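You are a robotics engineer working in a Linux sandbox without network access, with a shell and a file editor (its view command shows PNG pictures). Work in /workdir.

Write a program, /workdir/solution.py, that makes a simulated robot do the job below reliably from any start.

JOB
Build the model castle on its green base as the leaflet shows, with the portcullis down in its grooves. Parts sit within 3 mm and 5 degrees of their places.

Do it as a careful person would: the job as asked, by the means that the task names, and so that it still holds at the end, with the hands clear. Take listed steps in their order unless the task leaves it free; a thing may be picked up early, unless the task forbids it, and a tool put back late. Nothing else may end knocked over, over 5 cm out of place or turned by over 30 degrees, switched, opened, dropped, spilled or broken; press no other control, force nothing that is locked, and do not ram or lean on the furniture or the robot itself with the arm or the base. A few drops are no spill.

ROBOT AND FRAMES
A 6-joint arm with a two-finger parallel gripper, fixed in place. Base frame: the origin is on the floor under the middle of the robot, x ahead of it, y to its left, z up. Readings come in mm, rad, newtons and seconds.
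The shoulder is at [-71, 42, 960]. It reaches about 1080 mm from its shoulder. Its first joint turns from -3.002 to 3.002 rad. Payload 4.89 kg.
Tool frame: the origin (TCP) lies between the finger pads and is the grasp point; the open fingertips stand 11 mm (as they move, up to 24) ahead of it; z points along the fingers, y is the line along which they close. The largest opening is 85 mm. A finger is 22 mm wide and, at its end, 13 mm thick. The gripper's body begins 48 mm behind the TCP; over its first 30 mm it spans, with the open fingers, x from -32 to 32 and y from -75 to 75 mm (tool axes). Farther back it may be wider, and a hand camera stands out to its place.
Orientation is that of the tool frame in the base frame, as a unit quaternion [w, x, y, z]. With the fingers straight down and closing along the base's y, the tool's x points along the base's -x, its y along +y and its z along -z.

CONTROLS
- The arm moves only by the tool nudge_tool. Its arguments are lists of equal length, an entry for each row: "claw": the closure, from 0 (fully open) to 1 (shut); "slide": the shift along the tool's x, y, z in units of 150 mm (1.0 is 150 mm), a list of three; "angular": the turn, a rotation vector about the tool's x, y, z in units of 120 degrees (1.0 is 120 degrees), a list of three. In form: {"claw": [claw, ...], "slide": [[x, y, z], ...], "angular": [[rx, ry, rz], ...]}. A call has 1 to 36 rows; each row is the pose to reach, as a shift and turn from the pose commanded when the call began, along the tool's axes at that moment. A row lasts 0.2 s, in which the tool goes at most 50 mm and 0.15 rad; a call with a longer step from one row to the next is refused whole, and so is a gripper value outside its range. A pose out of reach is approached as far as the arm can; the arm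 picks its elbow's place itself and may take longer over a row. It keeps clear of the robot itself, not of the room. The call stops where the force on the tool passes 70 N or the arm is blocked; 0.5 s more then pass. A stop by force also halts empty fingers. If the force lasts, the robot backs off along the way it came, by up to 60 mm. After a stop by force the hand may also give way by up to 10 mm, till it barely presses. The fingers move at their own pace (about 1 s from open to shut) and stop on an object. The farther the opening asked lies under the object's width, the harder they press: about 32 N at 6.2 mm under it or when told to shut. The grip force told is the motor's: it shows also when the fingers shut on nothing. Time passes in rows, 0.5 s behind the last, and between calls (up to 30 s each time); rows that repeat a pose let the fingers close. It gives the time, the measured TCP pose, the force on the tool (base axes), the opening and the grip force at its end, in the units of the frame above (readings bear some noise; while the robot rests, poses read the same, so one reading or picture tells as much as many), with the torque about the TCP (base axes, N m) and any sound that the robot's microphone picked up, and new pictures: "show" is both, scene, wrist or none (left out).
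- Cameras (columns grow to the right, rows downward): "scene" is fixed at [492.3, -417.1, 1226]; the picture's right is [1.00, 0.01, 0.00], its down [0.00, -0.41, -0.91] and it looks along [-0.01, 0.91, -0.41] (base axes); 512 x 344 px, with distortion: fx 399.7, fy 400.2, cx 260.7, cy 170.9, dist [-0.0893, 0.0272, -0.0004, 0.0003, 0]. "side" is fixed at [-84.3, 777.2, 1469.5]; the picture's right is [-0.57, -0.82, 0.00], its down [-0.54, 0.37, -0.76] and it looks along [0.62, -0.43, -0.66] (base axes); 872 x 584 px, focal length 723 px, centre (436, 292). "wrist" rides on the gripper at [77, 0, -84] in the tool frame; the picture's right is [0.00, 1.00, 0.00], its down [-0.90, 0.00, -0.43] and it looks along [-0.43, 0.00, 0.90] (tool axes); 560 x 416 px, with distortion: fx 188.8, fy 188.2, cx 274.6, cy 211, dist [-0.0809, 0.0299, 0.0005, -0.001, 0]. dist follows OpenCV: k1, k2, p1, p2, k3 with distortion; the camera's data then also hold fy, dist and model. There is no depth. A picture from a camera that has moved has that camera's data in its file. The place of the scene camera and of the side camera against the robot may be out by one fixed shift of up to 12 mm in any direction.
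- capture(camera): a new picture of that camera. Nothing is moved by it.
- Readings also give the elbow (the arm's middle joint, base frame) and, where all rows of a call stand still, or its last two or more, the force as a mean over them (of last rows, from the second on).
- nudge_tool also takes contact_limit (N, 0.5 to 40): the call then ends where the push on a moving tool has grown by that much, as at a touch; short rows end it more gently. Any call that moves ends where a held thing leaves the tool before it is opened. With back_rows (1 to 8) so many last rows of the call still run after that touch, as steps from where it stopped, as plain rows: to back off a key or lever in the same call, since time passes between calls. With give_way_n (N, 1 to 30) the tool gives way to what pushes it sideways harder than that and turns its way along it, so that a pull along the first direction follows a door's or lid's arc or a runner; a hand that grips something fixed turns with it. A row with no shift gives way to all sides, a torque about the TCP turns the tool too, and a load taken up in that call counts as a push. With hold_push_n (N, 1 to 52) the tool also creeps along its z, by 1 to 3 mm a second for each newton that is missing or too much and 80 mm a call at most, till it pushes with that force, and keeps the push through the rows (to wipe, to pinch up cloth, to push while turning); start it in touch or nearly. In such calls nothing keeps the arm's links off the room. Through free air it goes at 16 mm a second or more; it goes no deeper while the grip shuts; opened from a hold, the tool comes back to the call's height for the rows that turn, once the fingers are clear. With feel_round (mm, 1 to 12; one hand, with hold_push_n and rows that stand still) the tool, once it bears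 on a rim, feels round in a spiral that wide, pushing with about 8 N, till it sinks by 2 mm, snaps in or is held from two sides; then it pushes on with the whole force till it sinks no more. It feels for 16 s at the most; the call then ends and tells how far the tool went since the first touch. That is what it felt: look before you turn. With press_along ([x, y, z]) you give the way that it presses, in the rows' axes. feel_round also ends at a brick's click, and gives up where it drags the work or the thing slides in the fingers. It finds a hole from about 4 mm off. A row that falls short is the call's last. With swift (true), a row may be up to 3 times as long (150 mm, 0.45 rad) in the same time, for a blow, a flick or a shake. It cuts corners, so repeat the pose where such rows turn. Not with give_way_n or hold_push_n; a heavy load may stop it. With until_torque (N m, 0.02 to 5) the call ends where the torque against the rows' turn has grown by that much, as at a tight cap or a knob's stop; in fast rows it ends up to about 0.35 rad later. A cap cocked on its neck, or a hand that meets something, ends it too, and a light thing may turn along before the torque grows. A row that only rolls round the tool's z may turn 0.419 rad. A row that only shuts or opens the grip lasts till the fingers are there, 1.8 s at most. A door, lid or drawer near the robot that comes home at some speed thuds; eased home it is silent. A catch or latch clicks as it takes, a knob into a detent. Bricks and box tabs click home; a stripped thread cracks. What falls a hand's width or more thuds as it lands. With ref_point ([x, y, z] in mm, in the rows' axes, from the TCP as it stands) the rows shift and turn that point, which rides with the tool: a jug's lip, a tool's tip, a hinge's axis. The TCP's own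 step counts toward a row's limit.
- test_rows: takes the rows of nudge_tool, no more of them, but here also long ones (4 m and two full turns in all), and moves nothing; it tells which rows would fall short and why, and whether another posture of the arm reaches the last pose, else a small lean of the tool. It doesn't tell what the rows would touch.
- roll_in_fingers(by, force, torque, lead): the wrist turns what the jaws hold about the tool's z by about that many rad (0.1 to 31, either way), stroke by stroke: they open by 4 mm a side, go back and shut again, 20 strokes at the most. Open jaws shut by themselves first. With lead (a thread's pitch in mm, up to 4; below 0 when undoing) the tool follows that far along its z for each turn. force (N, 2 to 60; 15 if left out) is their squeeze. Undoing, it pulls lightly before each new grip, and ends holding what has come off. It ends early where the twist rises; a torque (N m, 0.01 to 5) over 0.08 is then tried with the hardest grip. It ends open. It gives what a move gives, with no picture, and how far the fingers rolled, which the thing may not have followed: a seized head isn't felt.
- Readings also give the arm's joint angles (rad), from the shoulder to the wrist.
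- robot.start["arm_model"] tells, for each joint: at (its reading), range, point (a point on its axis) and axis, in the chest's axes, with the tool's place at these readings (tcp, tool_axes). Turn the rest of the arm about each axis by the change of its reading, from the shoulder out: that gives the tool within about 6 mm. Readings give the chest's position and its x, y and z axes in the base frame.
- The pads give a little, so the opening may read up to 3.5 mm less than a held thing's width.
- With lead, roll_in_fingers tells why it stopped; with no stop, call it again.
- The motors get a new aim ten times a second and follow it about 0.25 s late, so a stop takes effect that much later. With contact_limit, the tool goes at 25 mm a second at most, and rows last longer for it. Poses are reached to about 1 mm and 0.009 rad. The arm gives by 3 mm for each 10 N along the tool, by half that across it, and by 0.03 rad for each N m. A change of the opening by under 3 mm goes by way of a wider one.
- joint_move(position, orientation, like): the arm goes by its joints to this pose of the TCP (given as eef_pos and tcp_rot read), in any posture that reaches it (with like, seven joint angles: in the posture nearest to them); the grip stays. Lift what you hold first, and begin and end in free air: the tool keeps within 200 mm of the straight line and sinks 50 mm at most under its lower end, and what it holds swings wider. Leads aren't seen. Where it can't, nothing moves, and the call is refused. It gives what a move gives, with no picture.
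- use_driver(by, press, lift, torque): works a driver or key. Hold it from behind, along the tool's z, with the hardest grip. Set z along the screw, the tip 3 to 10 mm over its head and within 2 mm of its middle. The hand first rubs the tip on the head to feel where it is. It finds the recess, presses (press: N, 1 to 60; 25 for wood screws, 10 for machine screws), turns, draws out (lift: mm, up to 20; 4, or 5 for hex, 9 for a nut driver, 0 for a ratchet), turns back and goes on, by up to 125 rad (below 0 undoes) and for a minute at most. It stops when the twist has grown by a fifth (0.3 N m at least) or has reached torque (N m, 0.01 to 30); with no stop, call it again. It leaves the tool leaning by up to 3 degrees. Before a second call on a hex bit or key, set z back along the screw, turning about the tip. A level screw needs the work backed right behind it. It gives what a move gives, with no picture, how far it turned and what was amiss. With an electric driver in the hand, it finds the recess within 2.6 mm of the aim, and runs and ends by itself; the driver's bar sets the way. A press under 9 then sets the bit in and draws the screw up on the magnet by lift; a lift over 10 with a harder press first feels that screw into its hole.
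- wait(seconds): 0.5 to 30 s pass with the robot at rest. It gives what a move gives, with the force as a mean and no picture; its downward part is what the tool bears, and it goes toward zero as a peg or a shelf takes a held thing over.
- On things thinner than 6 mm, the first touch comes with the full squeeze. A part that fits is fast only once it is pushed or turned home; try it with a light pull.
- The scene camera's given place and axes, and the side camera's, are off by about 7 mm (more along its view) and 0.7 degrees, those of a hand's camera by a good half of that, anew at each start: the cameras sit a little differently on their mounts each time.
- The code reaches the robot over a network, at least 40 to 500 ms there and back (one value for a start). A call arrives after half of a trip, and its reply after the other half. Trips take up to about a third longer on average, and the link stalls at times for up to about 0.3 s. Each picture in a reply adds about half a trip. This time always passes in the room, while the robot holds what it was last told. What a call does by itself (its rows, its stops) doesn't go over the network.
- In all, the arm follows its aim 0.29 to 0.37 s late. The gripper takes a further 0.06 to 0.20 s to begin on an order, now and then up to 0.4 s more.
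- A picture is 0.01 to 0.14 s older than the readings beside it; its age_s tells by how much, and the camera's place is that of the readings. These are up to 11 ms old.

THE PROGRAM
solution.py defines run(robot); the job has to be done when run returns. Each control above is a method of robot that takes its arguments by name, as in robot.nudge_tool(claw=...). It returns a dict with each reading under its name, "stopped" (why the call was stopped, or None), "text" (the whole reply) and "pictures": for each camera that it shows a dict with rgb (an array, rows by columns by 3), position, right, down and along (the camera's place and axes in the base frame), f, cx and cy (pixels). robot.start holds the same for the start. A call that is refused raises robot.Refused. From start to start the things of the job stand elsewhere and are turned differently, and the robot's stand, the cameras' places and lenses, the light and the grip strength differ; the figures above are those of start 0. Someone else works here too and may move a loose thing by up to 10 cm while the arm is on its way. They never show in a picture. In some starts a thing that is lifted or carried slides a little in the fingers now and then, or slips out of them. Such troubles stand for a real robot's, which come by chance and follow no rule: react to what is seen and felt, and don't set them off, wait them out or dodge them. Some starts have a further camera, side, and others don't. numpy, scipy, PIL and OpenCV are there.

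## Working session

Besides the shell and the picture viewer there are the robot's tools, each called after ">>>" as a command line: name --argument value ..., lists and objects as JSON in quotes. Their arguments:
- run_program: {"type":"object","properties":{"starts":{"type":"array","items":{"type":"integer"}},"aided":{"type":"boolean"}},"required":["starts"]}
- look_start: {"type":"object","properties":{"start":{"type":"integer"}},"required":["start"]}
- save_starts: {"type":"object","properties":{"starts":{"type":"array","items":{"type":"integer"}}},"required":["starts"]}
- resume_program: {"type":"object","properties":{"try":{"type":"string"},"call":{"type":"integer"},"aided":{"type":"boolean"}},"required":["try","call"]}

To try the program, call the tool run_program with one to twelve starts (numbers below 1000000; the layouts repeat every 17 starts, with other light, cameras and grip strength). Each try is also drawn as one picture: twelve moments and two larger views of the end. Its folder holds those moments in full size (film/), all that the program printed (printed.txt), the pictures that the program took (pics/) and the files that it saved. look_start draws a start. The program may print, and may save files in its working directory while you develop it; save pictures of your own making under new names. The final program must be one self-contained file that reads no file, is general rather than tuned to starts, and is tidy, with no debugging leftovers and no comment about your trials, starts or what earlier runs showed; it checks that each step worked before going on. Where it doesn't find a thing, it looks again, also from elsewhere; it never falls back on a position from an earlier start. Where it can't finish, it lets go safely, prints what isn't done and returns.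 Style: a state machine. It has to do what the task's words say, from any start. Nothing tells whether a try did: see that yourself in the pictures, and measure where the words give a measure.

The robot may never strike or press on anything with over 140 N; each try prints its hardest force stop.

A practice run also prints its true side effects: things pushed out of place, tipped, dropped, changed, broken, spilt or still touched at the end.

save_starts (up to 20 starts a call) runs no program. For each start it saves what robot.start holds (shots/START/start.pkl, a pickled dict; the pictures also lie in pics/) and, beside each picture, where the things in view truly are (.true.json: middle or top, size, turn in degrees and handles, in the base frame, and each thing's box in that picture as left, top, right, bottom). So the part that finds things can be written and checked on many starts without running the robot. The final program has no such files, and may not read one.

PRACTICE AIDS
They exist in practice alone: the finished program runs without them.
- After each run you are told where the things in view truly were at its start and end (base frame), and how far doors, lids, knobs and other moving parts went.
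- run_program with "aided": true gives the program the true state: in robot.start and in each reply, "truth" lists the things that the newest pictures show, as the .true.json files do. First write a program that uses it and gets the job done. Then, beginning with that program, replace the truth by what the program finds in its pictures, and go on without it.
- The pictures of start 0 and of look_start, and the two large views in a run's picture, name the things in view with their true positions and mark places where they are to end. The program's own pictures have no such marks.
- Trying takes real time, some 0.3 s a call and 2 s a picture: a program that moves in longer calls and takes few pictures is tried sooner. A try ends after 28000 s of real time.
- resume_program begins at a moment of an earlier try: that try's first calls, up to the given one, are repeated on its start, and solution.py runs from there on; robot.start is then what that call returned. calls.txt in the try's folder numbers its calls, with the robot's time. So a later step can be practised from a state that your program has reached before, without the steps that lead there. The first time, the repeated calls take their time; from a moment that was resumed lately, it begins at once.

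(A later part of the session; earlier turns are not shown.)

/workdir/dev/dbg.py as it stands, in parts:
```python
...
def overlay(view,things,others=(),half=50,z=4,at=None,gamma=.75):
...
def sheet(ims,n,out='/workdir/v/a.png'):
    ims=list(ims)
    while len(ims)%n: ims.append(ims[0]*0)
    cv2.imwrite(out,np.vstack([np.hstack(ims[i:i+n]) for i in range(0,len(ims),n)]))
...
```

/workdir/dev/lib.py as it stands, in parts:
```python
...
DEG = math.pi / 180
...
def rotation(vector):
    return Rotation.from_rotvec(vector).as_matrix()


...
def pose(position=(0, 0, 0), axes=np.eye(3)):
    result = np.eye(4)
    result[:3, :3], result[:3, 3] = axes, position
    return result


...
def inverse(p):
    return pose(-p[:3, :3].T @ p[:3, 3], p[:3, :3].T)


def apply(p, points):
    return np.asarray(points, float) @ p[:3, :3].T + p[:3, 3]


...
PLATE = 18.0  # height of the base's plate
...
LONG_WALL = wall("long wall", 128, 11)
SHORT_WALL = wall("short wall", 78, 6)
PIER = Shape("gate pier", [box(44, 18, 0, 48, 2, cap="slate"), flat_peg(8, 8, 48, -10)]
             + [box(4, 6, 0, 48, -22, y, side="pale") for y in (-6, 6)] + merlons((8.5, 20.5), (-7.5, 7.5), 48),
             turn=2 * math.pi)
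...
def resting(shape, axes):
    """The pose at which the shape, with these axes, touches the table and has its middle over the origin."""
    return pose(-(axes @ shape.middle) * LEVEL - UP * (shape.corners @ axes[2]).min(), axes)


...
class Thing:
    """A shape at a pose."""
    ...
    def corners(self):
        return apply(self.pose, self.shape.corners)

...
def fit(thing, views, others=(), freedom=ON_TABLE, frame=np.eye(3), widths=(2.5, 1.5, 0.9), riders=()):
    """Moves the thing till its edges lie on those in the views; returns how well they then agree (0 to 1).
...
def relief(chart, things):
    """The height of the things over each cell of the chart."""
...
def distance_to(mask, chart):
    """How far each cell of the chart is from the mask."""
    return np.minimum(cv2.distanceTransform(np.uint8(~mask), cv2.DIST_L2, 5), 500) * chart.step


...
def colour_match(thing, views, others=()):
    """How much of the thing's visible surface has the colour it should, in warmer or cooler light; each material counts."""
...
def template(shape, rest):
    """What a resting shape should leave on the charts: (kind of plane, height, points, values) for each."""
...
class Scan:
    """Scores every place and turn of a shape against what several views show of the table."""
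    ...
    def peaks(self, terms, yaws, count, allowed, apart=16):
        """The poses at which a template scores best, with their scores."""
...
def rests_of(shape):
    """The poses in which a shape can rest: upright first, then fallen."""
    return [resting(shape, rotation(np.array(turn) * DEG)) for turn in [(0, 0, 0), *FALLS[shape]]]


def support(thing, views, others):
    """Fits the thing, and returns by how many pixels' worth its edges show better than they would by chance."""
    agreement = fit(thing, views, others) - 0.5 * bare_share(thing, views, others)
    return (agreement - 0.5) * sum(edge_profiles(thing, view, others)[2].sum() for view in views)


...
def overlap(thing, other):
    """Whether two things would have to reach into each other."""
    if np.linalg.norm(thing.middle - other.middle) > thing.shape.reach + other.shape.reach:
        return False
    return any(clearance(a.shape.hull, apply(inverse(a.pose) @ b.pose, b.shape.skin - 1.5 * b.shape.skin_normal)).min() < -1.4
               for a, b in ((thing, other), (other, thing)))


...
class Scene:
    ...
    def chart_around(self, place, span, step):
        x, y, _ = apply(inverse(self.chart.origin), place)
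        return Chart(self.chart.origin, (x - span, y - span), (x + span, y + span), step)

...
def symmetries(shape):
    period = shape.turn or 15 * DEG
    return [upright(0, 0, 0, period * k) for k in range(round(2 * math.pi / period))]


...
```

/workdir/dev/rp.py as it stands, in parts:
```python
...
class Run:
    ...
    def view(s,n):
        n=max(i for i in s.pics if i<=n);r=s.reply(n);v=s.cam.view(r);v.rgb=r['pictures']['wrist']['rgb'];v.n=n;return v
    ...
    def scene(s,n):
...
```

```bash
cd /workdir/dev; cat src/70_job.py; cat dev_log.py
```

```text
# ---------------------------------------------------------------- the job

class State(Enum):
    LOCATE = "find the base"
    CALIBRATE = "calibrate the hand camera on the base"
    SURVEY = "find the parts"
    PLAN = "choose the next part"
    SEARCH = "find a missing part"
    APPROACH = "go to the part"
    GRASP = "pick the part up"
    LIFT = "lift the part"
    CARRY = "carry the part to its place"
    SEAT = "seat the part"
    RELEASE = "let go of the part"
    SET_DOWN = "set the part down for a new grip"
    INSPECT = "check the castle"
    GIVE_UP = "give up"
    DONE = "done"


TOUCH = 4.5  # the growth of force that ends a guarded move
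MAX_VISITS = 9  # of one state for one part
# Views of the base for calibration: where in its frame, and the hand's yaw, pitch and roll in degrees.
CALIBRATION_VIEWS = [((0, -20, 110), 60, 20, 0), ((-20, -20, 125), 30, 0, 0), ((-20, 20, 110), -30, 0, 0),
                     ((0, 0, 110), -90, 0, 22), ((0, 30, 125), -90, 0, 0), ((0, 0, 110), -90, 0, -22),
                     ((20, 20, 110), -150, 0, 0), ((20, -20, 125), 150, 0, 0)]
SURVEY_VIEWS = [((x, 0, 170), 180) for x in range(390, -400, -85)] + [((x, 190, 170), 0) for x in range(-500, 280, 85)]


def facing_out(place, height, turn=0.0):
    """The tool's pose over a place, with its camera looking away from the robot but for turn."""
    return within_reach(downward(place + UP * height, math.atan2(*(FIRST_AXIS - place)[1::-1]) + turn))


class Builder:
    """The state machine: each state is a method that does its step, checks it, and returns the next state."""

    def __init__(self, robot):
        self.robot, self.arm = robot, Arm(robot)
        self.camera = Camera(self.arm)
        self.visits, self.trouble = Counter(), None
        self.base = self.scene = self.slot = self.errand = self.load = None
        self.place = self.turn = None  # the stance at the slot, and which of its like turns the part has there
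        self.last_seen = None  # where a part went missing

    def run(self):
        state = State.LOCATE
        while state is not State.DONE:
            log(f"[{self.robot.n}] {self.arm.reply['time']:.0f}s", state.name, self.slot and self.slot.shape.name, state=self)
            self.visits[state, self.slot] += 1
            if self.visits[state, self.slot] > MAX_VISITS and state is not State.PLAN:
                state = self.fail(f"I could not {state.value}")
            try:
                state = getattr(self, state.name.lower())()
            except self.robot.Refused as refusal:
                state = State.DONE if state is State.GIVE_UP else self.fail(f"a move was refused: {refusal}")

    def fail(self, trouble):
        self.trouble = trouble
        return State.GIVE_UP

    def attempt(self, state):
        """How often this state has been entered for the present part before."""
        return self.visits[state, self.slot] - 1

    # -------- getting about

    def travel(self, goal):
        """Goes up, over everything, and to the goal or above it; returns a picture from where it got to."""
        arm, span = self.arm, max(self.arm.opening, FULL_OPENING * (1 - self.arm.claw))
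        body = np.vstack([hand_skin(round(span))[::2], [(0, y, tip_ahead(span)) for y in np.linspace(-span / 2, span / 2, 7)]])
        if self.load:
            body = np.vstack([body, apply(self.load.in_hand, self.load.shape.skin[::3])])
            way, options = plan_way(self.scene, arm.pose, goal, body, 22, 25), {"contact_limit": TOUCH}
        else:
            way, options = plan_way(self.scene, arm.pose, goal, body, 88, 16), {}
        if way[0][2, 3] > arm.pose[2, 3] + 4 and \
                not arm.move(shifted(arm.pose, UP * min(70, way[0][2, 3] - arm.pose[2, 3])), way[0], stride=25, **options):
            return self.camera.look()
        return self.camera.look(*way[1:], stride=32, **options)

    def rise(self, height):
        return self.arm.move(within_reach(shifted(self.arm.pose, UP * height)), stride=20)

    def let_go(self, opening):
        """Opens the fingers and draws them up clear of the part, which it returns."""
        arm, part, self.load = self.arm, self.load.part, None
        arm.set_opening(opening)
        arm.move(shifted(arm.pose, UP * (part.corners[:, 2].max() + 6 - apply(arm.pose, hand_skin(opening))[:, 2].min())), stride=14)
        return part

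    # -------- finding out where things are

    def locate(self):
        """Finds the base in the fixed cameras' pictures and then from above, else by sweeping the hand camera."""
        fixed = [View(self.robot.capture(camera=name)["pictures"][name]) for name in self.robot.start["pictures"] if name != "wrist"]
        guess, _ = find_base(fixed, (450, 150, TABLE_GUESS), 600, 5)
        sweep = [FIRST_AXIS * LEVEL + [520 * math.cos(a), 520 * math.sin(a), TABLE_GUESS] for a in np.arange(60, -61, -24) * DEG]
        for place, height in [(guess[:3, 3], 260)] + [(place, 330) for place in sweep]:
            self.arm.move(shifted(self.arm.pose, UP * max(0, TABLE_GUESS + height - self.arm.pose[2, 3])))
            found, match = find_base([self.camera.look(facing_out(place, height))], place, 150, 2.5)
            log("  base", found[:3, 3].round(), round(heading(found) / DEG), round(match, 2))
            if match > 0.72:
                self.base = Thing(BASE, found)
                return State.CALIBRATE
        return State.LOCATE

    def calibrate(self):
        base, views = self.base, []
        self.camera.mount = self.camera.nominal
        for place, yaw, pitch, roll in CALIBRATION_VIEWS:
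            tool = downward(apply(base.pose, place), heading(base.pose) + yaw * DEG) @ pose(axes=rotation(np.array([roll, pitch, 0]) * DEG))
            if reachable(tool):
                views.append(self.camera.look(tool))
        likeness = calibrate(self.camera, views, base)
        agreement = best_fit(base, [base.pose, base.pose @ upright(0, 0, 0, math.pi)], views, widths=(3, 2.5, 1.5, 0.9))
        log("  calibrated", round(likeness, 2), round(agreement, 2), base.pose[:3, 3].round(1), round(heading(base.pose) / DEG, 1))
        if likeness < 0.82 or agreement < 0.7:
            return State.LOCATE
        self.camera.learn_colours(views, base)
        self.scene = Scene(base)
        return State.SURVEY

    def survey(self):
        scene = self.scene
        tools = [within_reach(downward(apply(scene.base.pose, place), heading(scene.base.pose) + yaw * DEG)) for place, yaw in SURVEY_VIEWS]
        views = [self.camera.look(tool) for tool in tools if reachable(tool)]
        scan = Scan(scene.chart, views)
        scene.fixed += scan.leaflets()
        scene.find_missing(scan)
        scene.map_the_rest(views)
        log("  survey", len(scene.fixed), len(scene.loose), truth=self)
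        return State.PLAN

    def search(self):
        """Looks for missing parts: round the place where one went missing, then over the whole table."""
        scene, attempt = self.scene, self.attempt(State.SEARCH)
        self.arm.set_opening(FULL_OPENING)
        if self.last_seen is not None:
            middle, self.last_seen = np.r_[self.last_seen[:2], scene.table], None
            chart = scene.chart_around(middle, 220, 2.0)
            tools = [facing_out(middle + 55 * np.array([math.cos(a), math.sin(a), 0]), 160, turn * DEG)
                     for a, turn in zip(np.arange(5) * 72 * DEG, (-100, -50, 0, 50, 100))]
        else:
            chart, frame = scene.chart, scene.chart.origin @ upright(520, 180, 0)
            tools = [within_reach(downward(apply(frame, np.add(place, (-40 * (attempt % 2), 35 * (attempt % 3 - 1), 0))),
                                           heading(frame) + yaw * DEG)) for place, yaw in SURVEY_VIEWS]
        views = [self.travel(tool) for tool in tools if reachable(tool)]
        scene.review(Scan(chart, views))
        log("  search", [(s.name, scene.missing(s)) for s in FINDING_ORDER if scene.missing(s)], truth=self)
        return State.SEARCH if chart is not scene.chart and any(map(scene.missing, FINDING_ORDER)) else State.PLAN

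    # -------- building

    def plan(self):
        scene = self.scene
        self.slot = next((slot for slot in scene.slots if not slot.part), None)
        if not self.slot:
            return State.INSPECT
        parts = [part for part in scene.loose if part.shape is self.slot.shape]
        if not parts or self.last_seen is not None:
            return State.SEARCH
        self.errand = plan_errand(scene, parts, self.slot)
        log("  errand", apply(inverse(scene.base.pose), self.errand.part.pose[:3, 3]).round(), "cost", round(self.errand.cost, 1), "open", self.errand.pick.opening, "lean", round(180 - tilt(self.errand.pick.tool) / DEG), "NOTE detour" * (self.errand.rest is not None))
        if self.errand.cost < math.inf:
            return State.APPROACH
        if self.visits[State.SEARCH, self.slot] < 3:
            return self.lose(parts[0])
        return self.fail(f"there is no way to take hold of the {self.slot.shape.name}")

    def lose(self, part):
        """Notes that a part is not where it was thought to be."""
        self.scene.loose = [other for other in self.scene.loose if other is not part]
        self.last_seen, self.load = part.middle, None
        return State.SEARCH

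    def follow(self, view):
        """Refits the part that is being fetched to its pictures, and keeps the grip on it; returns whether it is there."""
        part, pick, views = self.errand.part, self.errand.pick, self.errand.views
        before, others = part.pose, self.scene.others(part)
        views.append(view)
        agreement = best_fit(part, [before], views, others, freedom=ON_TABLE / 4)
        log("  follow", round(agreement, 2), round(gap(before, part.pose), 1), round(angle_between(before, part.pose) / DEG, 1), "col", round(colour_match(part, [view], others), 2), "bare", round(bare_share(part, [view], others), 2))
        pick.tool = part.pose @ inverse(before) @ pick.tool
        return gap(before, part.pose) < 5 and agreement > 0.5 + 0.6 * bare_share(part, [view], others)

    def approach(self):
        self.arm.claw = claw_for(self.errand.pick.opening)
        view = self.travel(self.errand.pick.tool)
        moved = self.scene.moved([view])
        if moved:
            return self.lose(moved[0])
        return State.GRASP if self.follow(view) else self.lose(self.errand.part)

    def grasp(self):
        arm, part, pick = self.arm, self.errand.part, self.errand.pick
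        lowest = apply(pick.tool, hand_skin(pick.opening))[:, 2].min()
        above = shifted(pick.tool, UP * (part.corners[:, 2].max() + 5 - lowest))
        arm.settle(shifted(pick.tool, UP * min(70, arm.pose[2, 3] - pick.tool[2, 3])), within=2.5)
        clear = arm.settle(above, 1.5, contact_limit=TOUCH) and arm.move(shifted(pick.tool, UP * 1.5), contact_limit=TOUCH)
        if not clear or not self.follow(self.camera.look()) or not arm.settle(pick.tool, 0.7, contact_limit=TOUCH):
            log("  no grasp", arm.stopped, arm.miss(pick.tool).round(1))
            self.scene.blocked += [pick.tool] * bool(arm.stopped)
            self.rise(70)
            return self.lose(part)
        arm.set_opening(0)
        log("  closed", arm.opening, self.errand.width, arm.miss(pick.tool).round(1), arm.force)
        if abs(arm.opening + 1 - self.errand.width) > 3.5:
            arm.set_opening(pick.opening)
            self.rise(70)
            return self.lose(part)
        view, miss = self.camera.look(), arm.miss(pick.tool)
        part.pose = view.tool @ inverse(shifted(pick.tool, -pick.tool[:3, 0] * (pick.tool[:3, 0] @ miss) - UP * miss[2])) @ part.pose
        before = part.pose
        agreement = fit(part, [view], self.scene.others(part), ON_TABLE / 25, widths=NARROW)
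        log("  gripped", round(agreement, 2), ((part.pose - before)[:3, 3] @ view.tool[:3, :3]).round(1), round(angle_between(part.pose, before) / DEG, 1))
        self.scene.loose.remove(part)
        self.load = Load(arm, part, view)
        return State.LIFT

    def check_load(self, view):
        """The state that has to follow if the held part has dropped or slid, else None."""
        if self.load.is_gone:
            log("  dropped", self.load.shape.name, (self.load.part.middle - self.errand.part.middle).round())
            return self.lose(self.load.part)
        return None if self.load.track(view, self.scene.things) else State.SET_DOWN

    def lift(self):
        view = self.camera.look(shifted(self.arm.pose, UP * 20), contact_limit=TOUCH)
        return self.check_load(view) or (State.CARRY if self.errand.rest is None else State.SET_DOWN)

    def look_at_castle(self, views):
        """Refits the castle, and the parts that are to bear the next; returns whether it is about where it was."""
        scene, load = self.scene, [self.load.part] if self.load else []
        before = scene.base.pose
        agreement = scene.refit_castle(views, load, freedom=ON_TABLE / 5)
        log("  castle", round(agreement, 2), (scene.base.pose - before)[:2, 3].round(1), round(wrap(heading(scene.base.pose) - heading(before)) / DEG, 1))
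        if agreement < 0.5:
            scene.move_castle(find_base(views, before[:3, 3], 130, 2)[0])
            scene.refit_castle(views, load, widths=(3, 2.5, 1.5, 0.9))
        return gap(before, scene.base.pose) < 4

    def tool_at(self, height, aside=0.0):
        """The tool's pose that has the held part this high over its seat, and aside by this share of the slot's via."""
        shift = UP * height + self.scene.base.pose[:3, :3] @ self.slot.via * aside
        return shifted(self.scene.place_of(self.slot), shift) @ self.turn @ self.load.grip.tool

    def carry(self):
        scene, slot, load = self.scene, self.slot, self.load
        place = scene.place_of(slot)
        self.place = Room(scene, place[:3, 3]).best_stance(place, slot.shape, load.grip, scene.base.pose[:3, :3] @ slot.via)
        if self.place.cost == math.inf:
            log("  NOTE no room")
            return State.SET_DOWN
        self.turn = inverse(place) @ self.place.tool @ load.in_hand
        goal = self.tool_at(slot.depth + 30, 1)
        view = self.travel(goal)
        if mishap := self.check_load(view):
            return mishap
        if gap(view.tool, within_reach(goal)) > 15:
            log("  NOTE carry stopped", gap(view.tool, goal))
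            self.rise(20)
            return State.CARRY
        return State.SEAT if self.look_at_castle([view]) else State.CARRY

    def seat(self):
        """Brings the part just over its peg, looks again, and tries there and in a ring round it till the part sinks in."""
        arm, slot, attempt = self.arm, self.slot, self.attempt(State.SEAT)
        foot, over = self.load.in_hand[:3, 3], slot.depth + 3
        arm.settle(self.tool_at(-arm.miss(self.tool_at(0), foot)[2], 1), 1.5, foot)
        clear = arm.move(self.tool_at(over + 2, 1), contact_limit=TOUCH) and arm.settle(self.tool_at(over, 0.5), 1.2, foot, contact_limit=TOUCH)
        log("  NOTE blocked" * (not clear), quiet=clear)
        view = self.camera.look()
        if mishap := self.check_load(view):
            return mishap
        if self.look_at_castle([view]) and clear:
            ring = [(1.3 + 1.2 * (attempt % 2)) * np.array([math.cos(a), math.sin(a), 0]) for a in np.arange(6) * 120.0 * DEG + np.repeat([0, 60 * DEG], 3)]
            for aim in [np.zeros(3), *ring]:
                arm.settle(shifted(self.tool_at(slot.depth + 1.8), aim), 0.45, self.load.in_hand[:3, 3], contact_limit=TOUCH)
                log("  over", (-arm.miss(self.tool_at(0), self.load.in_hand[:3, 3]) @ self.scene.base.pose[:3, :3]).round(1), arm.stopped and "STOP")
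                if self.press() and not self.load.is_gone:
                    return State.RELEASE
                if self.load.is_gone:
                    return self.lose(self.load.part)
        self.rise(25)
        return State.SET_DOWN if attempt % 2 else State.CARRY

    def press(self):
        """Lowers the part till it is home, easing it where it binds; returns whether it got there."""
        arm, slot, foot, binds = self.arm, self.slot, self.load.in_hand[:3, 3], 0
        while binds < 5:
            miss = arm.miss(self.tool_at(-3), foot)
            aside = 0.12 * arm.force * LEVEL if binds else 0.5 * miss * LEVEL * (miss[2] > 3 - slot.depth)
            free = arm.move(shifted(arm.pose, aside + UP * max(miss[2], -12)), stride=4, contact_limit=TOUCH + binds) \
                and arm.force[2] < TOUCH + binds
            height = -arm.miss(self.tool_at(0), foot)[2]
            log("  press", (-arm.miss(self.tool_at(0), foot) @ self.scene.base.pose[:3, :3]).round(1), (arm.force @ self.scene.base.pose[:3, :3]).round(1), "free" if free else "stop")
            if height < (0.5 if free else slot.slack if binds else 1.2):
                return True
            if not free and height > slot.depth - 1.2:
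                return False
            binds += not free
        arm.move(shifted(arm.pose, UP * (slot.depth + 2 - height)), stride=5)
        return False

    def release(self):
        """Lets go, and measures the part from two sides."""
        arm, scene, slot = self.arm, self.scene, self.slot
        slot.part = self.let_go(self.place.opening)
        slot.part.pose = scene.place_of(slot) @ self.turn
        views = [self.camera.look(shifted(arm.pose, UP * 25), stride=25)]
        aside = arm.pose[:3, 1] * math.copysign(1, arm.pose[:3, 1] @ (slot.part.middle - scene.base.pose[:3, 3]))
        views.append(self.travel(shifted(arm.pose, 50 * aside - 65 * unit(arm.pose[:3, 0] * LEVEL))))
        self.look_at_castle(views)
        log(" ", truth=self)
        return State.PLAN if scene.is_seated(slot, views) else State.INSPECT

    def set_down(self):
        """Puts the held part on the table, or back in its holder, and has it found again there."""
        arm, load, rest = self.arm, self.load, self.errand.rest
        stance, place = plan_set_down(self.scene, load, np.eye(4) if rest is None else rest, urgent=rest is None)
        if stance.cost == math.inf:
            return self.fail(f"there is no room to set the {load.shape.name} down")
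        log("  set down at", apply(inverse(self.scene.base.pose), stance.tool[:3, 3]).round(), round(stance.cost, 1))
        if gap(load.part.pose, place) > 8 or angle_between(arm.pose, stance.tool) > 25 * DEG:
            view = self.travel(stance.tool)
            if self.check_load(view) is State.SEARCH:
                return State.SEARCH
        goal = place @ load.grip.tool
        arm.settle(shifted(goal, UP * max(-arm.miss(goal)[2], 3)), 1.0, contact_limit=TOUCH)
        touched = not arm.move(shifted(goal, -UP * 16), stride=6, contact_limit=TOUCH)
        log("  set down", touched, arm.miss(goal).round(1))
        if load.is_gone:
            return self.lose(load.part)
        if not touched or arm.miss(goal)[2] < -18:
            self.rise(25)
            return State.SET_DOWN
        part = self.let_go(stance.opening)
        part.pose = place
        self.scene.loose.append(part)
        self.last_seen = part.middle
        return State.SEARCH

    def inspect(self):
        """Measures the castle from all round. A part that is not in its place counts as loose again."""
        scene = self.scene
        self.arm.set_opening(FULL_OPENING)
        views = [self.travel(facing_out(apply(scene.base.pose, (x, y, 0)), 175, turn * DEG))
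                 for x, y, turn in ((-40, 20, -120), (-30, -40, -40), (0, -70, 0), (30, -40, 40), (40, 20, 120))]
        self.look_at_castle(views)
        for slot in scene.uncovered():
            if not scene.is_seated(slot, views):
                scene.loose.append(slot.part)
                self.last_seen, slot.part = slot.part.middle, None
        if not all(slot.part for slot in scene.slots):
            return State.PLAN
        self.arm.move(facing_out(scene.base.pose[:3, 3], 300))
        print("The castle is built.")
        return State.DONE

    def give_up(self):
        """Lowers a held part till it rests, lets go, backs off, and tells what is not done."""
        if self.load:
            self.set_down()
        if self.load:
            self.arm.move(shifted(self.arm.pose, UP * (self.scene.table - 2 - self.load.part.corners[:, 2].min())), contact_limit=TOUCH)
            self.let_go(min(FULL_OPENING, round(self.load.width + 12)))
        self.rise(max(0, TABLE_GUESS + 280 - self.arm.pose[2, 3]))
        slots = self.scene.slots if self.scene else castle_plan()
        print(f"Stopped, since {self.trouble}. Not built in:", ", ".join(slot.shape.name for slot in slots if not slot.part))
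        return State.DONE


def run(robot):
    Builder(robot).run()
import pickle, traceback, time as _time
np.set_printoptions(suppress=True, linewidth=200)
_OUT=[]
def truth_errors(job):
    tr=job.robot.truth; out=[]; sc=job.scene
    if not tr: return ''
    for t in tr:
        c=np.array(t['centre']); things=[p for p in sc.things if p.shape.name.split()[-1] in t['name'] and p.shape not in (ROOF,)]
        if not things: continue
        p=min(things,key=lambda p:np.linalg.norm(p.middle-c)); d=(c-p.middle)@sc.base.pose[:3,:3]
        if np.linalg.norm(d)>2.2 or t.get('tilt',0)>3: out.append(f"{t['name']} {d.round()} tilt {t.get('tilt')}")
    return 'TRUTH '+'; '.join(out) if out else ''
_SNAP=[]
def snap(job,name):
    sc,cam=job.scene,job.camera; T=lambda t:t and (t.shape.name,t.pose.copy())
    d=dict(n=job.robot.n,state=name,mount=cam.mount,white=cam.white,bare=cam.bare,held=job.load and job.load.in_hand)
    if sc:
        d.update(origin=sc.chart.origin,base=sc.base.pose,built=[T(s.part) for s in sc.slots],loose=[T(t) for t in sc.loose],fixed=[T(t) for t in sc.fixed],
                 slot=job.slot and sc.slots.index(job.slot),part=job.errand and T(job.errand.part),pick=job.errand and job.errand.pick.tool,width=job.errand and job.errand.width)
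        if name=='PLAN' and not any('clutter' in x for x in _SNAP): d.update(clutter=sc.clutter.astype(np.uint8),top=sc.table_top.copy())
    _SNAP.append(d)
def log(*a, quiet=False, state=None, truth=None):
    if not _OUT: _OUT.extend([open('out.txt','w'),open('all.txt','w')])
    if state is not None: snap(state,a[1])
    if truth is not None: a=a+(truth_errors(truth),)
    for f in _OUT[quiet:]: print(*a, file=f, flush=True)
class Spy:
    def __init__(s, robot):
        s.r=robot; s.start=robot.start; s.Refused=robot.Refused; s.n=0; s.truth=robot.start.get('truth'); s.calls=[('start',{},s.strip(robot.start))]
    def strip(s,r):
        r=dict(r); r['pictures']={k:{a:b for a,b in v.items() if a!='rgb'} for k,v in (r.get('pictures') or {}).items()}; return r
    def __getattr__(s, name):
        def call(**kw):
            r=getattr(s.r,name)(**kw); s.n+=1; s.calls.append((name,kw,s.strip(r)))
            if r.get('truth'): s.truth=r['truth']
            return r
        return call
def run(robot):
    spy=Spy(robot); t0=_time.process_time()
    try: Builder(spy).run()
    except Exception: log(traceback.format_exc())
    finally:
        log('cpu',round(_time.process_time()-t0),'calls',spy.n); pickle.dump((spy.calls,_SNAP),open('calls.pkl','wb'))
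```

```bash
cd /workdir/dev; cp -r src src_017; cat ed.py; cat rp.py; cat t48.py; cat sm.py; cat t42.py; cat stress2.py
```

```text
def sub(f,a,b):
    f='/workdir/dev/src/'+next(n for n in sorted(__import__('os').listdir('/workdir/dev/src')) if n.startswith(f))
    s=open(f).read(); assert a in s,(f,a); open(f,'w').write(s.replace(a,b,1))
def cut(f,a,b,new):
    f='/workdir/dev/src/'+next(n for n in sorted(__import__('os').listdir('/workdir/dev/src')) if n.startswith(f))
    s=open(f).read(); i=s.index(a); j=s.index(b,i+1) if b else len(s); open(f,'w').write(s[:i]+new+s[j:])
from dbg import *
import lib,sys,os
from PIL import Image
lib._OUT.extend([sys.stdout,open('/tmp/allx.txt','w')])
SH={x.name:x for x in vars(lib).values() if isinstance(x,Shape)}
class Run:
    def __init__(s,name):
        s.dir=sorted(glob.glob(f'/workdir/runs/{name}'))[-1];d=pickle.load(open(s.dir+'/calls.pkl','rb'))
        s.calls,s.snaps=d if isinstance(d,tuple) else (d,[])
        s.files={};k=0;fs=sorted(glob.glob(s.dir+'/pics/*_wrist.png'),key=lambda f:int(f.split('/')[-1].split('_')[0]))
        s.pics=[i for i,c in enumerate(s.calls) if 'wrist' in c[2]['pictures']]
        assert len(fs)==len(s.pics),(len(fs),len(s.pics))
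        s.files=dict(zip(s.pics,fs));s.cam=mkcam(s.reply(0))
        if s.snaps: x=s.snaps[-1];s.cam.mount,s.cam.white,s.cam.bare=x['mount'],x['white'],x['bare']
    def reply(s,n):
        r=dict(s.calls[n][2])
        if n in s.files: r['pictures']={'wrist':dict(r['pictures']['wrist'],rgb=np.array(Image.open(s.files[n]).convert('RGB')))}
        return r
    def view(s,n):
        n=max(i for i in s.pics if i<=n);r=s.reply(n);v=s.cam.view(r);v.rgb=r['pictures']['wrist']['rgb'];v.n=n;return v
    def snap(s,n): return [x for x in s.snaps if x['n']<=n][-1]
    def scene(s,n):
        x=s.snap(n);T=lambda t:t and Thing(SH[t[0]],t[1].copy())
        S=Scene(Thing(BASE,x['origin']@upright(520,180,0)));S.base.pose=x['base'].copy()
        for sl,t in zip(S.slots,x['built']): sl.part=T(t)
        S.loose=[T(t) for t in x['loose']];S.fixed=[T(t) for t in x['fixed']]
        c=[y for y in s.snaps if 'clutter' in y]
        if c: S.clutter,S.table_top=c[0]['clutter'].astype(np.float32),c[0]['top']
        S.part=T(x['part']);S.held=x['held'];S.slot=x['slot'] is not None and S.slots[x['slot']]
        S.loose=[S.part if S.part and np.allclose(t.pose,S.part.pose) else t for t in S.loose]
        return S
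    def show(s,ns,cols=3,z=1):
        sheet([cv2.putText(cv2.resize(s.view(n).rgb[...,::-1].copy(),None,fx=z,fy=z,interpolation=cv2.INTER_CUBIC),str(s.view(n).n),(5,20),0,.7,(0,255,255),2) for n in ns],cols)
from rp import *
import time
# replan every errand and way of a recorded run with the new planner, and compare
for name in sys.argv[1:]:
    R=Run(name); out=[]
    for x in R.snaps:
        if x['state']!='APPROACH': continue
        S=R.scene(x['n']); parts=[t for t in S.loose if t.shape is S.slot.shape]
        t0=time.time(); e=plan_errand(S,parts,S.slot)
        out.append(f"{S.slot.shape.name[:5]} {e.cost:.0f}/{180-tilt(e.pick.tool)/DEG:.0f}{'D' if e.rest is not None else ''}"+('' if np.allclose(e.pick.tool,x['pick'],atol=.5) else '*')+f" {time.time()-t0:.0f}s")
    print(name,'; '.join(out))
"""summarise runs: python3 sm.py 011"""
import sys,glob,re
fl=lambda l:[float(x) for x in re.findall(r'-?\d+\.\d*',l)]
for d in sorted(glob.glob(f'/workdir/runs/{sys.argv[1]}*')):
    L=open(d+'/out.txt').read().splitlines();print('==',d.split('/')[-1],L[-1],'|',open(d+'/printed.txt').read().strip()[:90])
    cur='';overs=0;out=[];prev=''
    for l in L:
        if l.startswith('['):
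            m=l.split();cur=m[0]+' '+' '.join(m[2:])
            if m[2]=='SEARCH': out.append(cur)
            if m[2]=='RELEASE' and overs>2: out.append(f'{cur}: {overs} tries')
            if m[2]=='RELEASE' or m[2]=='PLAN': overs=0
            continue
        w=l.split()
        if not w: continue
        bad=False
        if w[0]=='over': overs+=1
        if w[0]=='follow': bad=float(w[1])<.6 or float(w[2])>2.5
        if w[0]=='gripped': bad=float(w[1])<.6 or max(map(abs,fl(l)[1:]))>1.6
        if w[0]=='castle': bad=float(w[1])<.65 or max(map(abs,fl(l)[1:]))>2
        if w[0]=='in': bad=float(w[2])<.55 or max(map(abs,fl(l)[1:7]))>2.5
        if w[0]=='placed': bad=fl(l)[0]<.6 or max(map(abs,fl(l)[1:]))>2
        if w[0]=='final': bad=fl(l)[0]<.55 or fl(l)[1]>2 or fl(l)[2]>3
        pass
        if w[0] in('dropped','no','Traceback','File','SLID','confirm') or 'NOTE' in l or 'Error' in l or 'TRUTH' in l or 'STOP' in l: bad=True
        if bad: out.append(f'{cur}: {" ".join(l.split())}')
        prev=l
    n=int(sys.argv[2]) if len(sys.argv)>2 else 14
    for o in out[:n]: print('  ',o[:200])
    if len(out)>n: print('   ...',len(out)-n,'more')
from rp import *
def why(room,tool,width):
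    P=Posture(tool)
    if not P.is_possible: return 'roll' if P.stretch<MAX_STRETCH else 'far'
    if not reachable(shifted(tool,UP*70)): return 'far70'
    if -tool[2,2]<=math.cos(MAX_LEAN): return 'lean'
    s=room.skyline(P.underside())
    if s.max()>0: return 'link%d %d'%(s.argmax()//21,s.max())
    pts=apply(tool,hand_skin(min(85,round(width+5))))
    if pts[:,2].min()<room.table+1.5: return 'table'
    return 'ok' if room.stance(tool,width).cost<math.inf else 'things'
if __name__=='__main__':
  R=Run('015_start31'); n=R.snaps[-1]['n']; S=R.scene(n)
  part=[t for t in S.loose if t.shape is TALL_DRUM][0]; room=Room(S,part.middle,without=part)
  for g in grips(TALL_DRUM):
    print(round(180-tilt(g.tool)/DEG),Counter(why(room,part.pose@t@g.tool,40) for t in symmetries(TALL_DRUM)))
import random
_B=Builder
class Builder(_B):
    """practice only: lets parts fall on the way, and skips a slot that fails"""
    P=0.4
    def travel(self,goal):
        if not hasattr(self,'rng'): self.rng=random.Random(int(abs(self.base.pose[0,3])*1000)); self.seen=set()
        arm=self.arm
        if self.load and self.slot not in self.seen and self.visits[State.CARRY,self.slot] and self.slot.shape is not PORTCULLIS:
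            self.seen.add(self.slot)
            if self.rng.random()<self.P:
                body=np.vstack([hand_skin(round(arm.opening))[::2],apply(self.load.in_hand,self.load.shape.skin[::3])])
                way=plan_way(self.scene,arm.pose,goal,body,22,25)
                ok=[i for i,p in enumerate(way) if (clearance(BASE.table,apply(inverse(self.base.pose)@p@self.load.in_hand,self.load.shape.corners)*LEVEL+UP*5).min()>ONBASE)]
                k=next((i for i in range(len(way)) if i not in ok),len(way))
                k=int(k*self.rng.random()**1.3)
                arm.move(*way[:k+1],stride=32,contact_limit=TOUCH)
                p=self.load.part; log('  STRESS drop',p.shape.name,'from',apply(inverse(self.base.pose),p.pose[:3,3]).round())
                arm.claw=claw_for(arm.opening+8); step=self.rng.choice([0,4,8])*unit(np.array([self.rng.gauss(0,1),self.rng.gauss(0,1),0]))
                arm.send([shifted(arm.pose,step*i) for i in (1,2,3)]); arm.set_opening(0)
                return self.camera.look()
        return _B.travel(self,goal)
    def search(self):
        nxt=_B.search(self)
        for p in self.scene.loose:
            if tilt(p.pose)>.2: log('  STRESS lying',p.shape.name,p.pose[2,:3].round(1),apply(inverse(self.base.pose),p.middle).round())
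        return nxt
    def run(self):
        state = State.LOCATE
        while state is not State.DONE:
            log(f"[{self.robot.n}] {self.arm.reply['time']:.0f}s", state.name, self.slot and self.slot.shape.name, state=self)
            self.visits[state, self.slot] += 1
            if self.visits[state, self.slot] > (6 if state is State.SEARCH else MAX_VISITS) and state is not State.PLAN:
                state = self.fail(f"I could not {state.value}")
            if state is State.GIVE_UP and self.slot:
                log('  STRESS FAIL',self.slot.shape.name,self.trouble)
                if self.load: self.set_down()
                if not self.load:
                    gone=[self.slot]
                    for s in self.scene.slots:
                        if any(o in gone for o in s.on): gone.append(s)
                    for s in gone: s.part=Thing(s.shape,upright(0,-2000,0)); s.skipped=True
                    self.last_seen=None; state=State.PLAN; continue
            if state is State.INSPECT and not self.slot: return
            state = getattr(self, state.name.lower())()
ONBASE=15
```

```bash
cd /workdir/dev; cat dbg.py; python3 - <<'E'
from rp import *
for name,a,b in (('017_start51',330,345),('017_start53',440,456),('017_start60',368,381)):
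    R=Run(name); print(name,[n for n in R.pics if a<=n<=b],[(x['n'],x['state']) for x in R.snaps if a-10<=x['n']<=b+30])
E
```

```text
from lib import *
import pickle,glob,json,time
class FakeRobot:
    def __init__(s,start): s.start=start
def mkcam(start): return Camera(Arm(FakeRobot(start)))
def overlay(view,things,others=(),half=50,z=4,at=None,gamma=.75):
    u,v=view.project(things[0].middle if at is None else at)
    M=np.array([[z,0,-(u-half)*z],[0,z,-(v-half)*z]])
    rgb=view.rgb if hasattr(view,'rgb') else tones2rgb(view.tones)
    im=cv2.warpAffine(rgb[...,::-1].copy(),M,(int(2*half*z),int(2*half*z)),flags=cv2.INTER_CUBIC)
    im=(255*(im/255.)**gamma).astype(np.uint8)
    for t in things:
        p=edge_profiles(t,view,[o for o in list(others)+list(things) if o is not t])[0]
        for q in view.project(p)@M[:,:2].T+M[:,2]: cv2.circle(im,tuple(np.round(q*4).astype(int).tolist()),4,(255,0,255),-1,cv2.LINE_AA,2)
    return im
def tones2rgb(t):
    g=t[...,0]-t[...,1]/7.5+t[...,2]/6
    return np.clip(np.exp(np.dstack([g+t[...,1]/2.5,g,g-t[...,2]/2]))-12,0,255).astype(np.uint8)
def sheet(ims,n,out='/workdir/v/a.png'):
    ims=list(ims)
    while len(ims)%n: ims.append(ims[0]*0)
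    cv2.imwrite(out,np.vstack([np.hstack(ims[i:i+n]) for i in range(0,len(ims),n)]))
def load(s,run='009'):
    import os
    L=pickle.load(open(f'/workdir/runs/{run}_start{s}/log.pkl','rb'));cam=mkcam(L[0][1]);f=f'/workdir/dev/c_{run}_{s}.pkl'
    def mk(r): v=cam.view(r);v.rgb=r['pictures']['wrist']['rgb'];return v
    if not os.path.exists(f):
        V=[mk(r) for t,r in L if t=='cal'];tr=L[0][1]['truth'][0]
        b=Thing(BASE,upright(*tr['centre'][:2],740,tr['yaw']*DEG));calibrate(cam,V,b);fit(b,V);pickle.dump((cam.mount,b.pose),open(f,'wb'))
    cam.mount,p=pickle.load(open(f,'rb'))
    cam.learn_colours([mk(r) for t,r in L if t=='cal'],Thing(BASE,p))
    return L,cam,Thing(BASE,p),[mk(r) for t,r in L if t=='sur'],[mk(r) for t,r in L if t in('cal','high')]
017_start51 [332, 333, 337, 339, 340, 341, 342, 343] [(323, 'PLAN'), (323, 'APPROACH'), (324, 'GRASP'), (332, 'LIFT'), (333, 'CARRY'), (337, 'SEARCH'), (343, 'SEARCH'), (366, 'PLAN'), (366, 'SEARCH'), (374, 'SEARCH')]
017_start53 [440, 443, 444, 448, 450, 451, 452, 453, 454] [(435, 'PLAN'), (435, 'APPROACH'), (436, 'GRASP'), (443, 'LIFT'), (444, 'CARRY'), (448, 'SEARCH'), (454, 'SEARCH'), (477, 'PLAN'), (477, 'SEARCH')]
017_start60 [368, 369, 373, 375, 376, 377, 378, 379] [(359, 'PLAN'), (359, 'APPROACH'), (360, 'GRASP'), (368, 'LIFT'), (369, 'CARRY'), (373, 'SEARCH'), (379, 'SEARCH'), (402, 'PLAN'), (402, 'SEARCH')]
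```

```bash
cd /workdir/dev; python3 - <<'E'
from rp import *
ims=[]
for name,ns,at in (('017_start51',(339,340,341,342,343),(-26,104)),('017_start53',(450,451,452,453,454),(130,49)),('017_start60',(375,376,377,378,379),(-212,89))):
    R=Run(name); S=R.scene(ns[-1])
    for n in ns[::2]:
        ims.append(overlay(R.view(n),[],half=80,z=2.5,at=apply(S.base.pose,(*at,15))))
sheet(ims,3)
E
```

```text
(no output)
```

View /workdir/v/a.png

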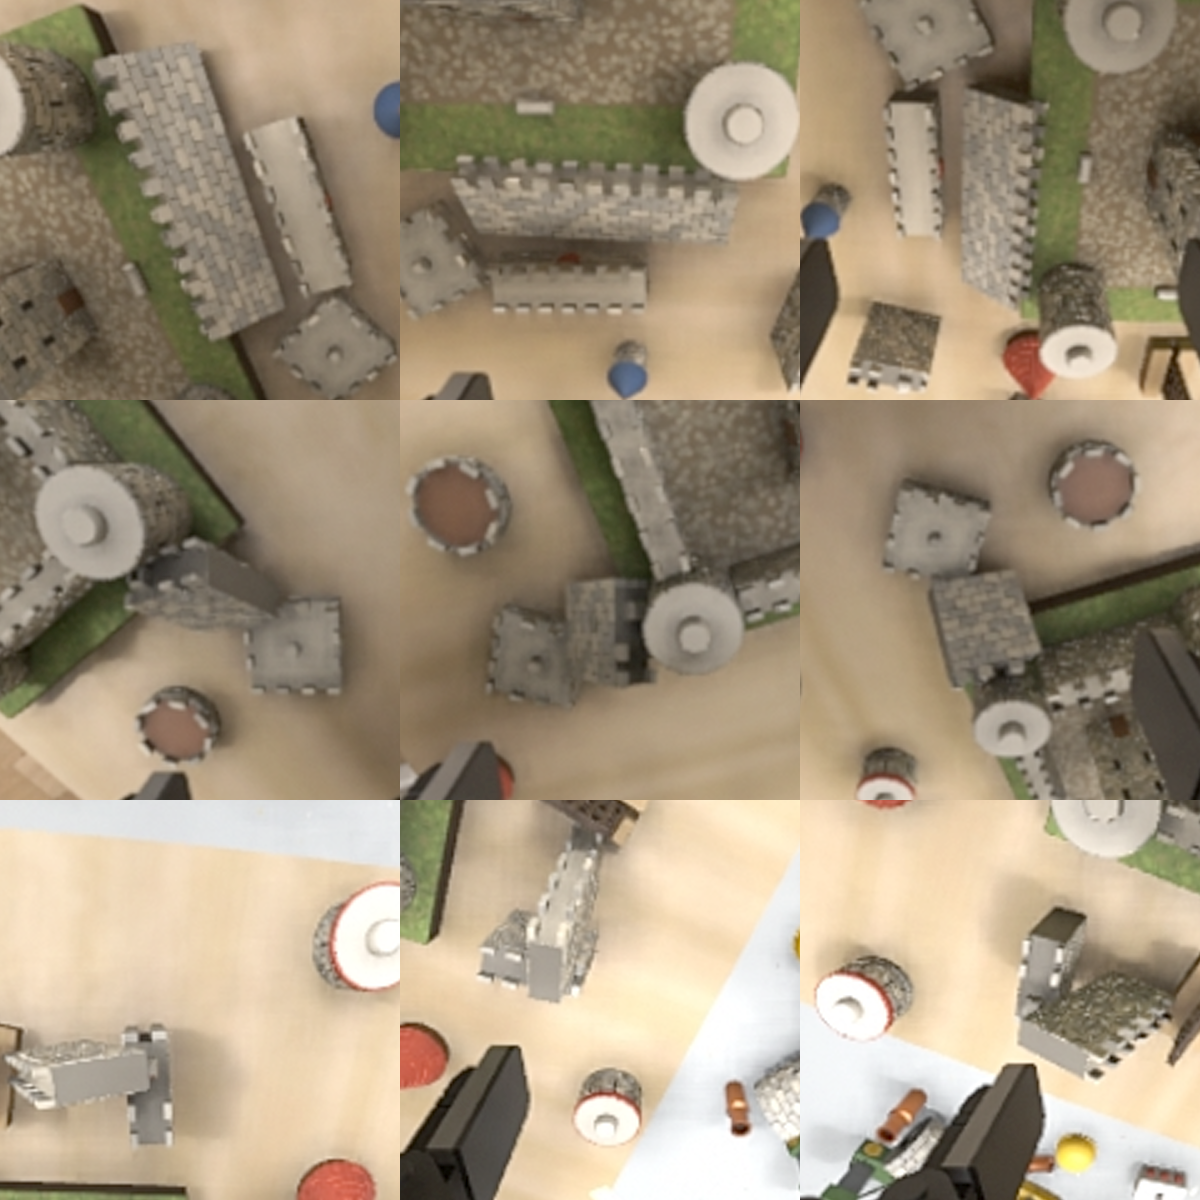

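```bash
cd /workdir/dev; cat > t54.py <<'E'
from rp import *
import time
FREE=np.array([10,10,5,0.2,0.2,0.3])
def leaning_rests(shape):
    turns=[(a*DEG,0,0) for a in (-40,-20,20,40)]+[(0,a*DEG,0) for a in (-40,-20,20,40)]
    out=[]
    for rest in rests_of(shape):
        for t in turns:
            axes=rotation(t)@rest[:3,:3]
            ups=[(axes@s[:3,:3])[2] for s in symmetries(shape)]
            if all(max(u@o[2,:3] for u in ups)<math.cos(12*DEG) for o in out): out.append(resting(shape,axes))
    return out
ims=[]
for name,ns,sh in (('017_start51',(339,340,341,342,343),LONG_WALL),('017_start53',(450,451,452,453,454),PIER),('017_start60',(375,376,377,378,379),SHORT_WALL)):
    R=Run(name); S=R.scene(ns[-1]); V=[R.view(n) for n in ns]
    x=[x for x in R.snaps if x['n']<ns[0]][-1]
    mid=np.mean([v.tool[:3,3] for v in V],0); mid[2]=S.table
    chart=S.chart_around(mid,130,2.0); scan=Scan(chart,V); known=S.things
    t0=time.time(); rests=leaning_rests(sh)
    allowed=distance_to(relief(chart,known)>PLATE+1,chart)>4
    G=[]
    for rest in rests:
        yaws=np.linspace(0,2*math.pi,round(2*math.pi*sh.reach/4.5),endpoint=False)
        G+=[(sc,Thing(sh,p@rest)) for p,sc in scan.peaks(template(sh,rest),yaws,6,allowed)]
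    G.sort(key=lambda p:-p[0]); print(name,len(rests),round(time.time()-t0))
    res=[]
    for k,(sc,t) in enumerate(G[:60]):
        a=fit(t,V,known,FREE,widths=(3.5,2.5,1.5,0.9))
        res.append((support(Thing(sh,t.pose),V,known),a,k,sc,colour_match(t,V,known),any(overlap(t,o) for o in known),t))
    res.sort(key=lambda r:-r[0]); print(round(time.time()-t0))
    for r in res[:6]: print('  ',np.round(r[:6],2),r[6].pose[2,:3].round(2),apply(inverse(S.base.pose),r[6].middle).round(),round(r[6].corners[:,2].min()-S.table))
    ims+=[overlay(v,[res[0][6]],known,half=80,z=2.5) for v in V[::2]]
sheet(ims,3)
E
python3 t54.py
```

```text
017_start51 18 7
37
   [818.61   0.79   3.     0.4    0.79   0.  ] [-0.   -0.83  0.56] [-26. 104.  18.] 0
   [565.93   0.8   52.     0.29   0.77   1.  ] [0.01 0.97 0.23] [-26. 103.  13.] 0
   [564.75   0.8   38.     0.31   0.77   1.  ] [0.01 0.97 0.23] [-26. 103.  13.] 0
   [562.87   0.76  47.     0.3    0.77   1.  ] [0.02 0.97 0.25] [-26. 103.  13.] 0
   [318.44   0.67  55.     0.29   0.7    0.  ] [-0.01 -0.83  0.56] [-50. 105.  18.] 0
   [186.28   0.94  43.     0.3    0.     1.  ] [ 0.02  1.   -0.08] [-94.  23.   8.] -2
017_start53 36 6
21
   [186.21   0.62  42.     0.39   0.14   1.  ] [-0.97 -0.23  0.03] [102. -16.  30.] 4
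   [163.13   0.7   47.     0.38   0.12   1.  ] [0.97 0.22 0.04] [103. -15.  29.] 2
   [159.89   0.7    6.     0.44   0.83   1.  ] [-0.03 -1.   -0.08] [179.  69.   6.] -5
   [159.27   0.65  38.     0.39   0.76   1.  ] [ 0.01  1.   -0.05] [179.  68.   6.] -5
   [155.57   0.66  13.     0.43   0.74   1.  ] [-0.02 -1.   -0.01] [180.  68.   6.] -4
   [151.05   0.66  23.     0.41   0.86   1.  ] [-0.04  1.   -0.04] [175.  72.   4.] -7
017_start60 18 4
27
   [221.     0.85  12.     0.38   0.15   1.  ] [ 0.01  1.   -0.03] [-94.  51.   9.] 1
   [125.17   0.88  15.     0.38   0.09   1.  ] [0.01 1.   0.02] [-93. -26.  10.] 2
   [97.51  0.61 19.    0.37  0.88  1.  ] [-1.   -0.07 -0.04] [-85.  20.  30.] -10
   [93.77  0.57 38.    0.33  0.19  1.  ] [-0.13 -0.24  0.96] [-105.  -24.   20.] -7
   [74.5   0.55  7.    0.39  0.47  1.  ] [-0.96 -0.26 -0.06] [-98. -20.  41.] 1
   [71.58  0.59 13.    0.38  0.7   1.  ] [-0.97  0.22  0.06] [-92. -16.  28.] -13
```

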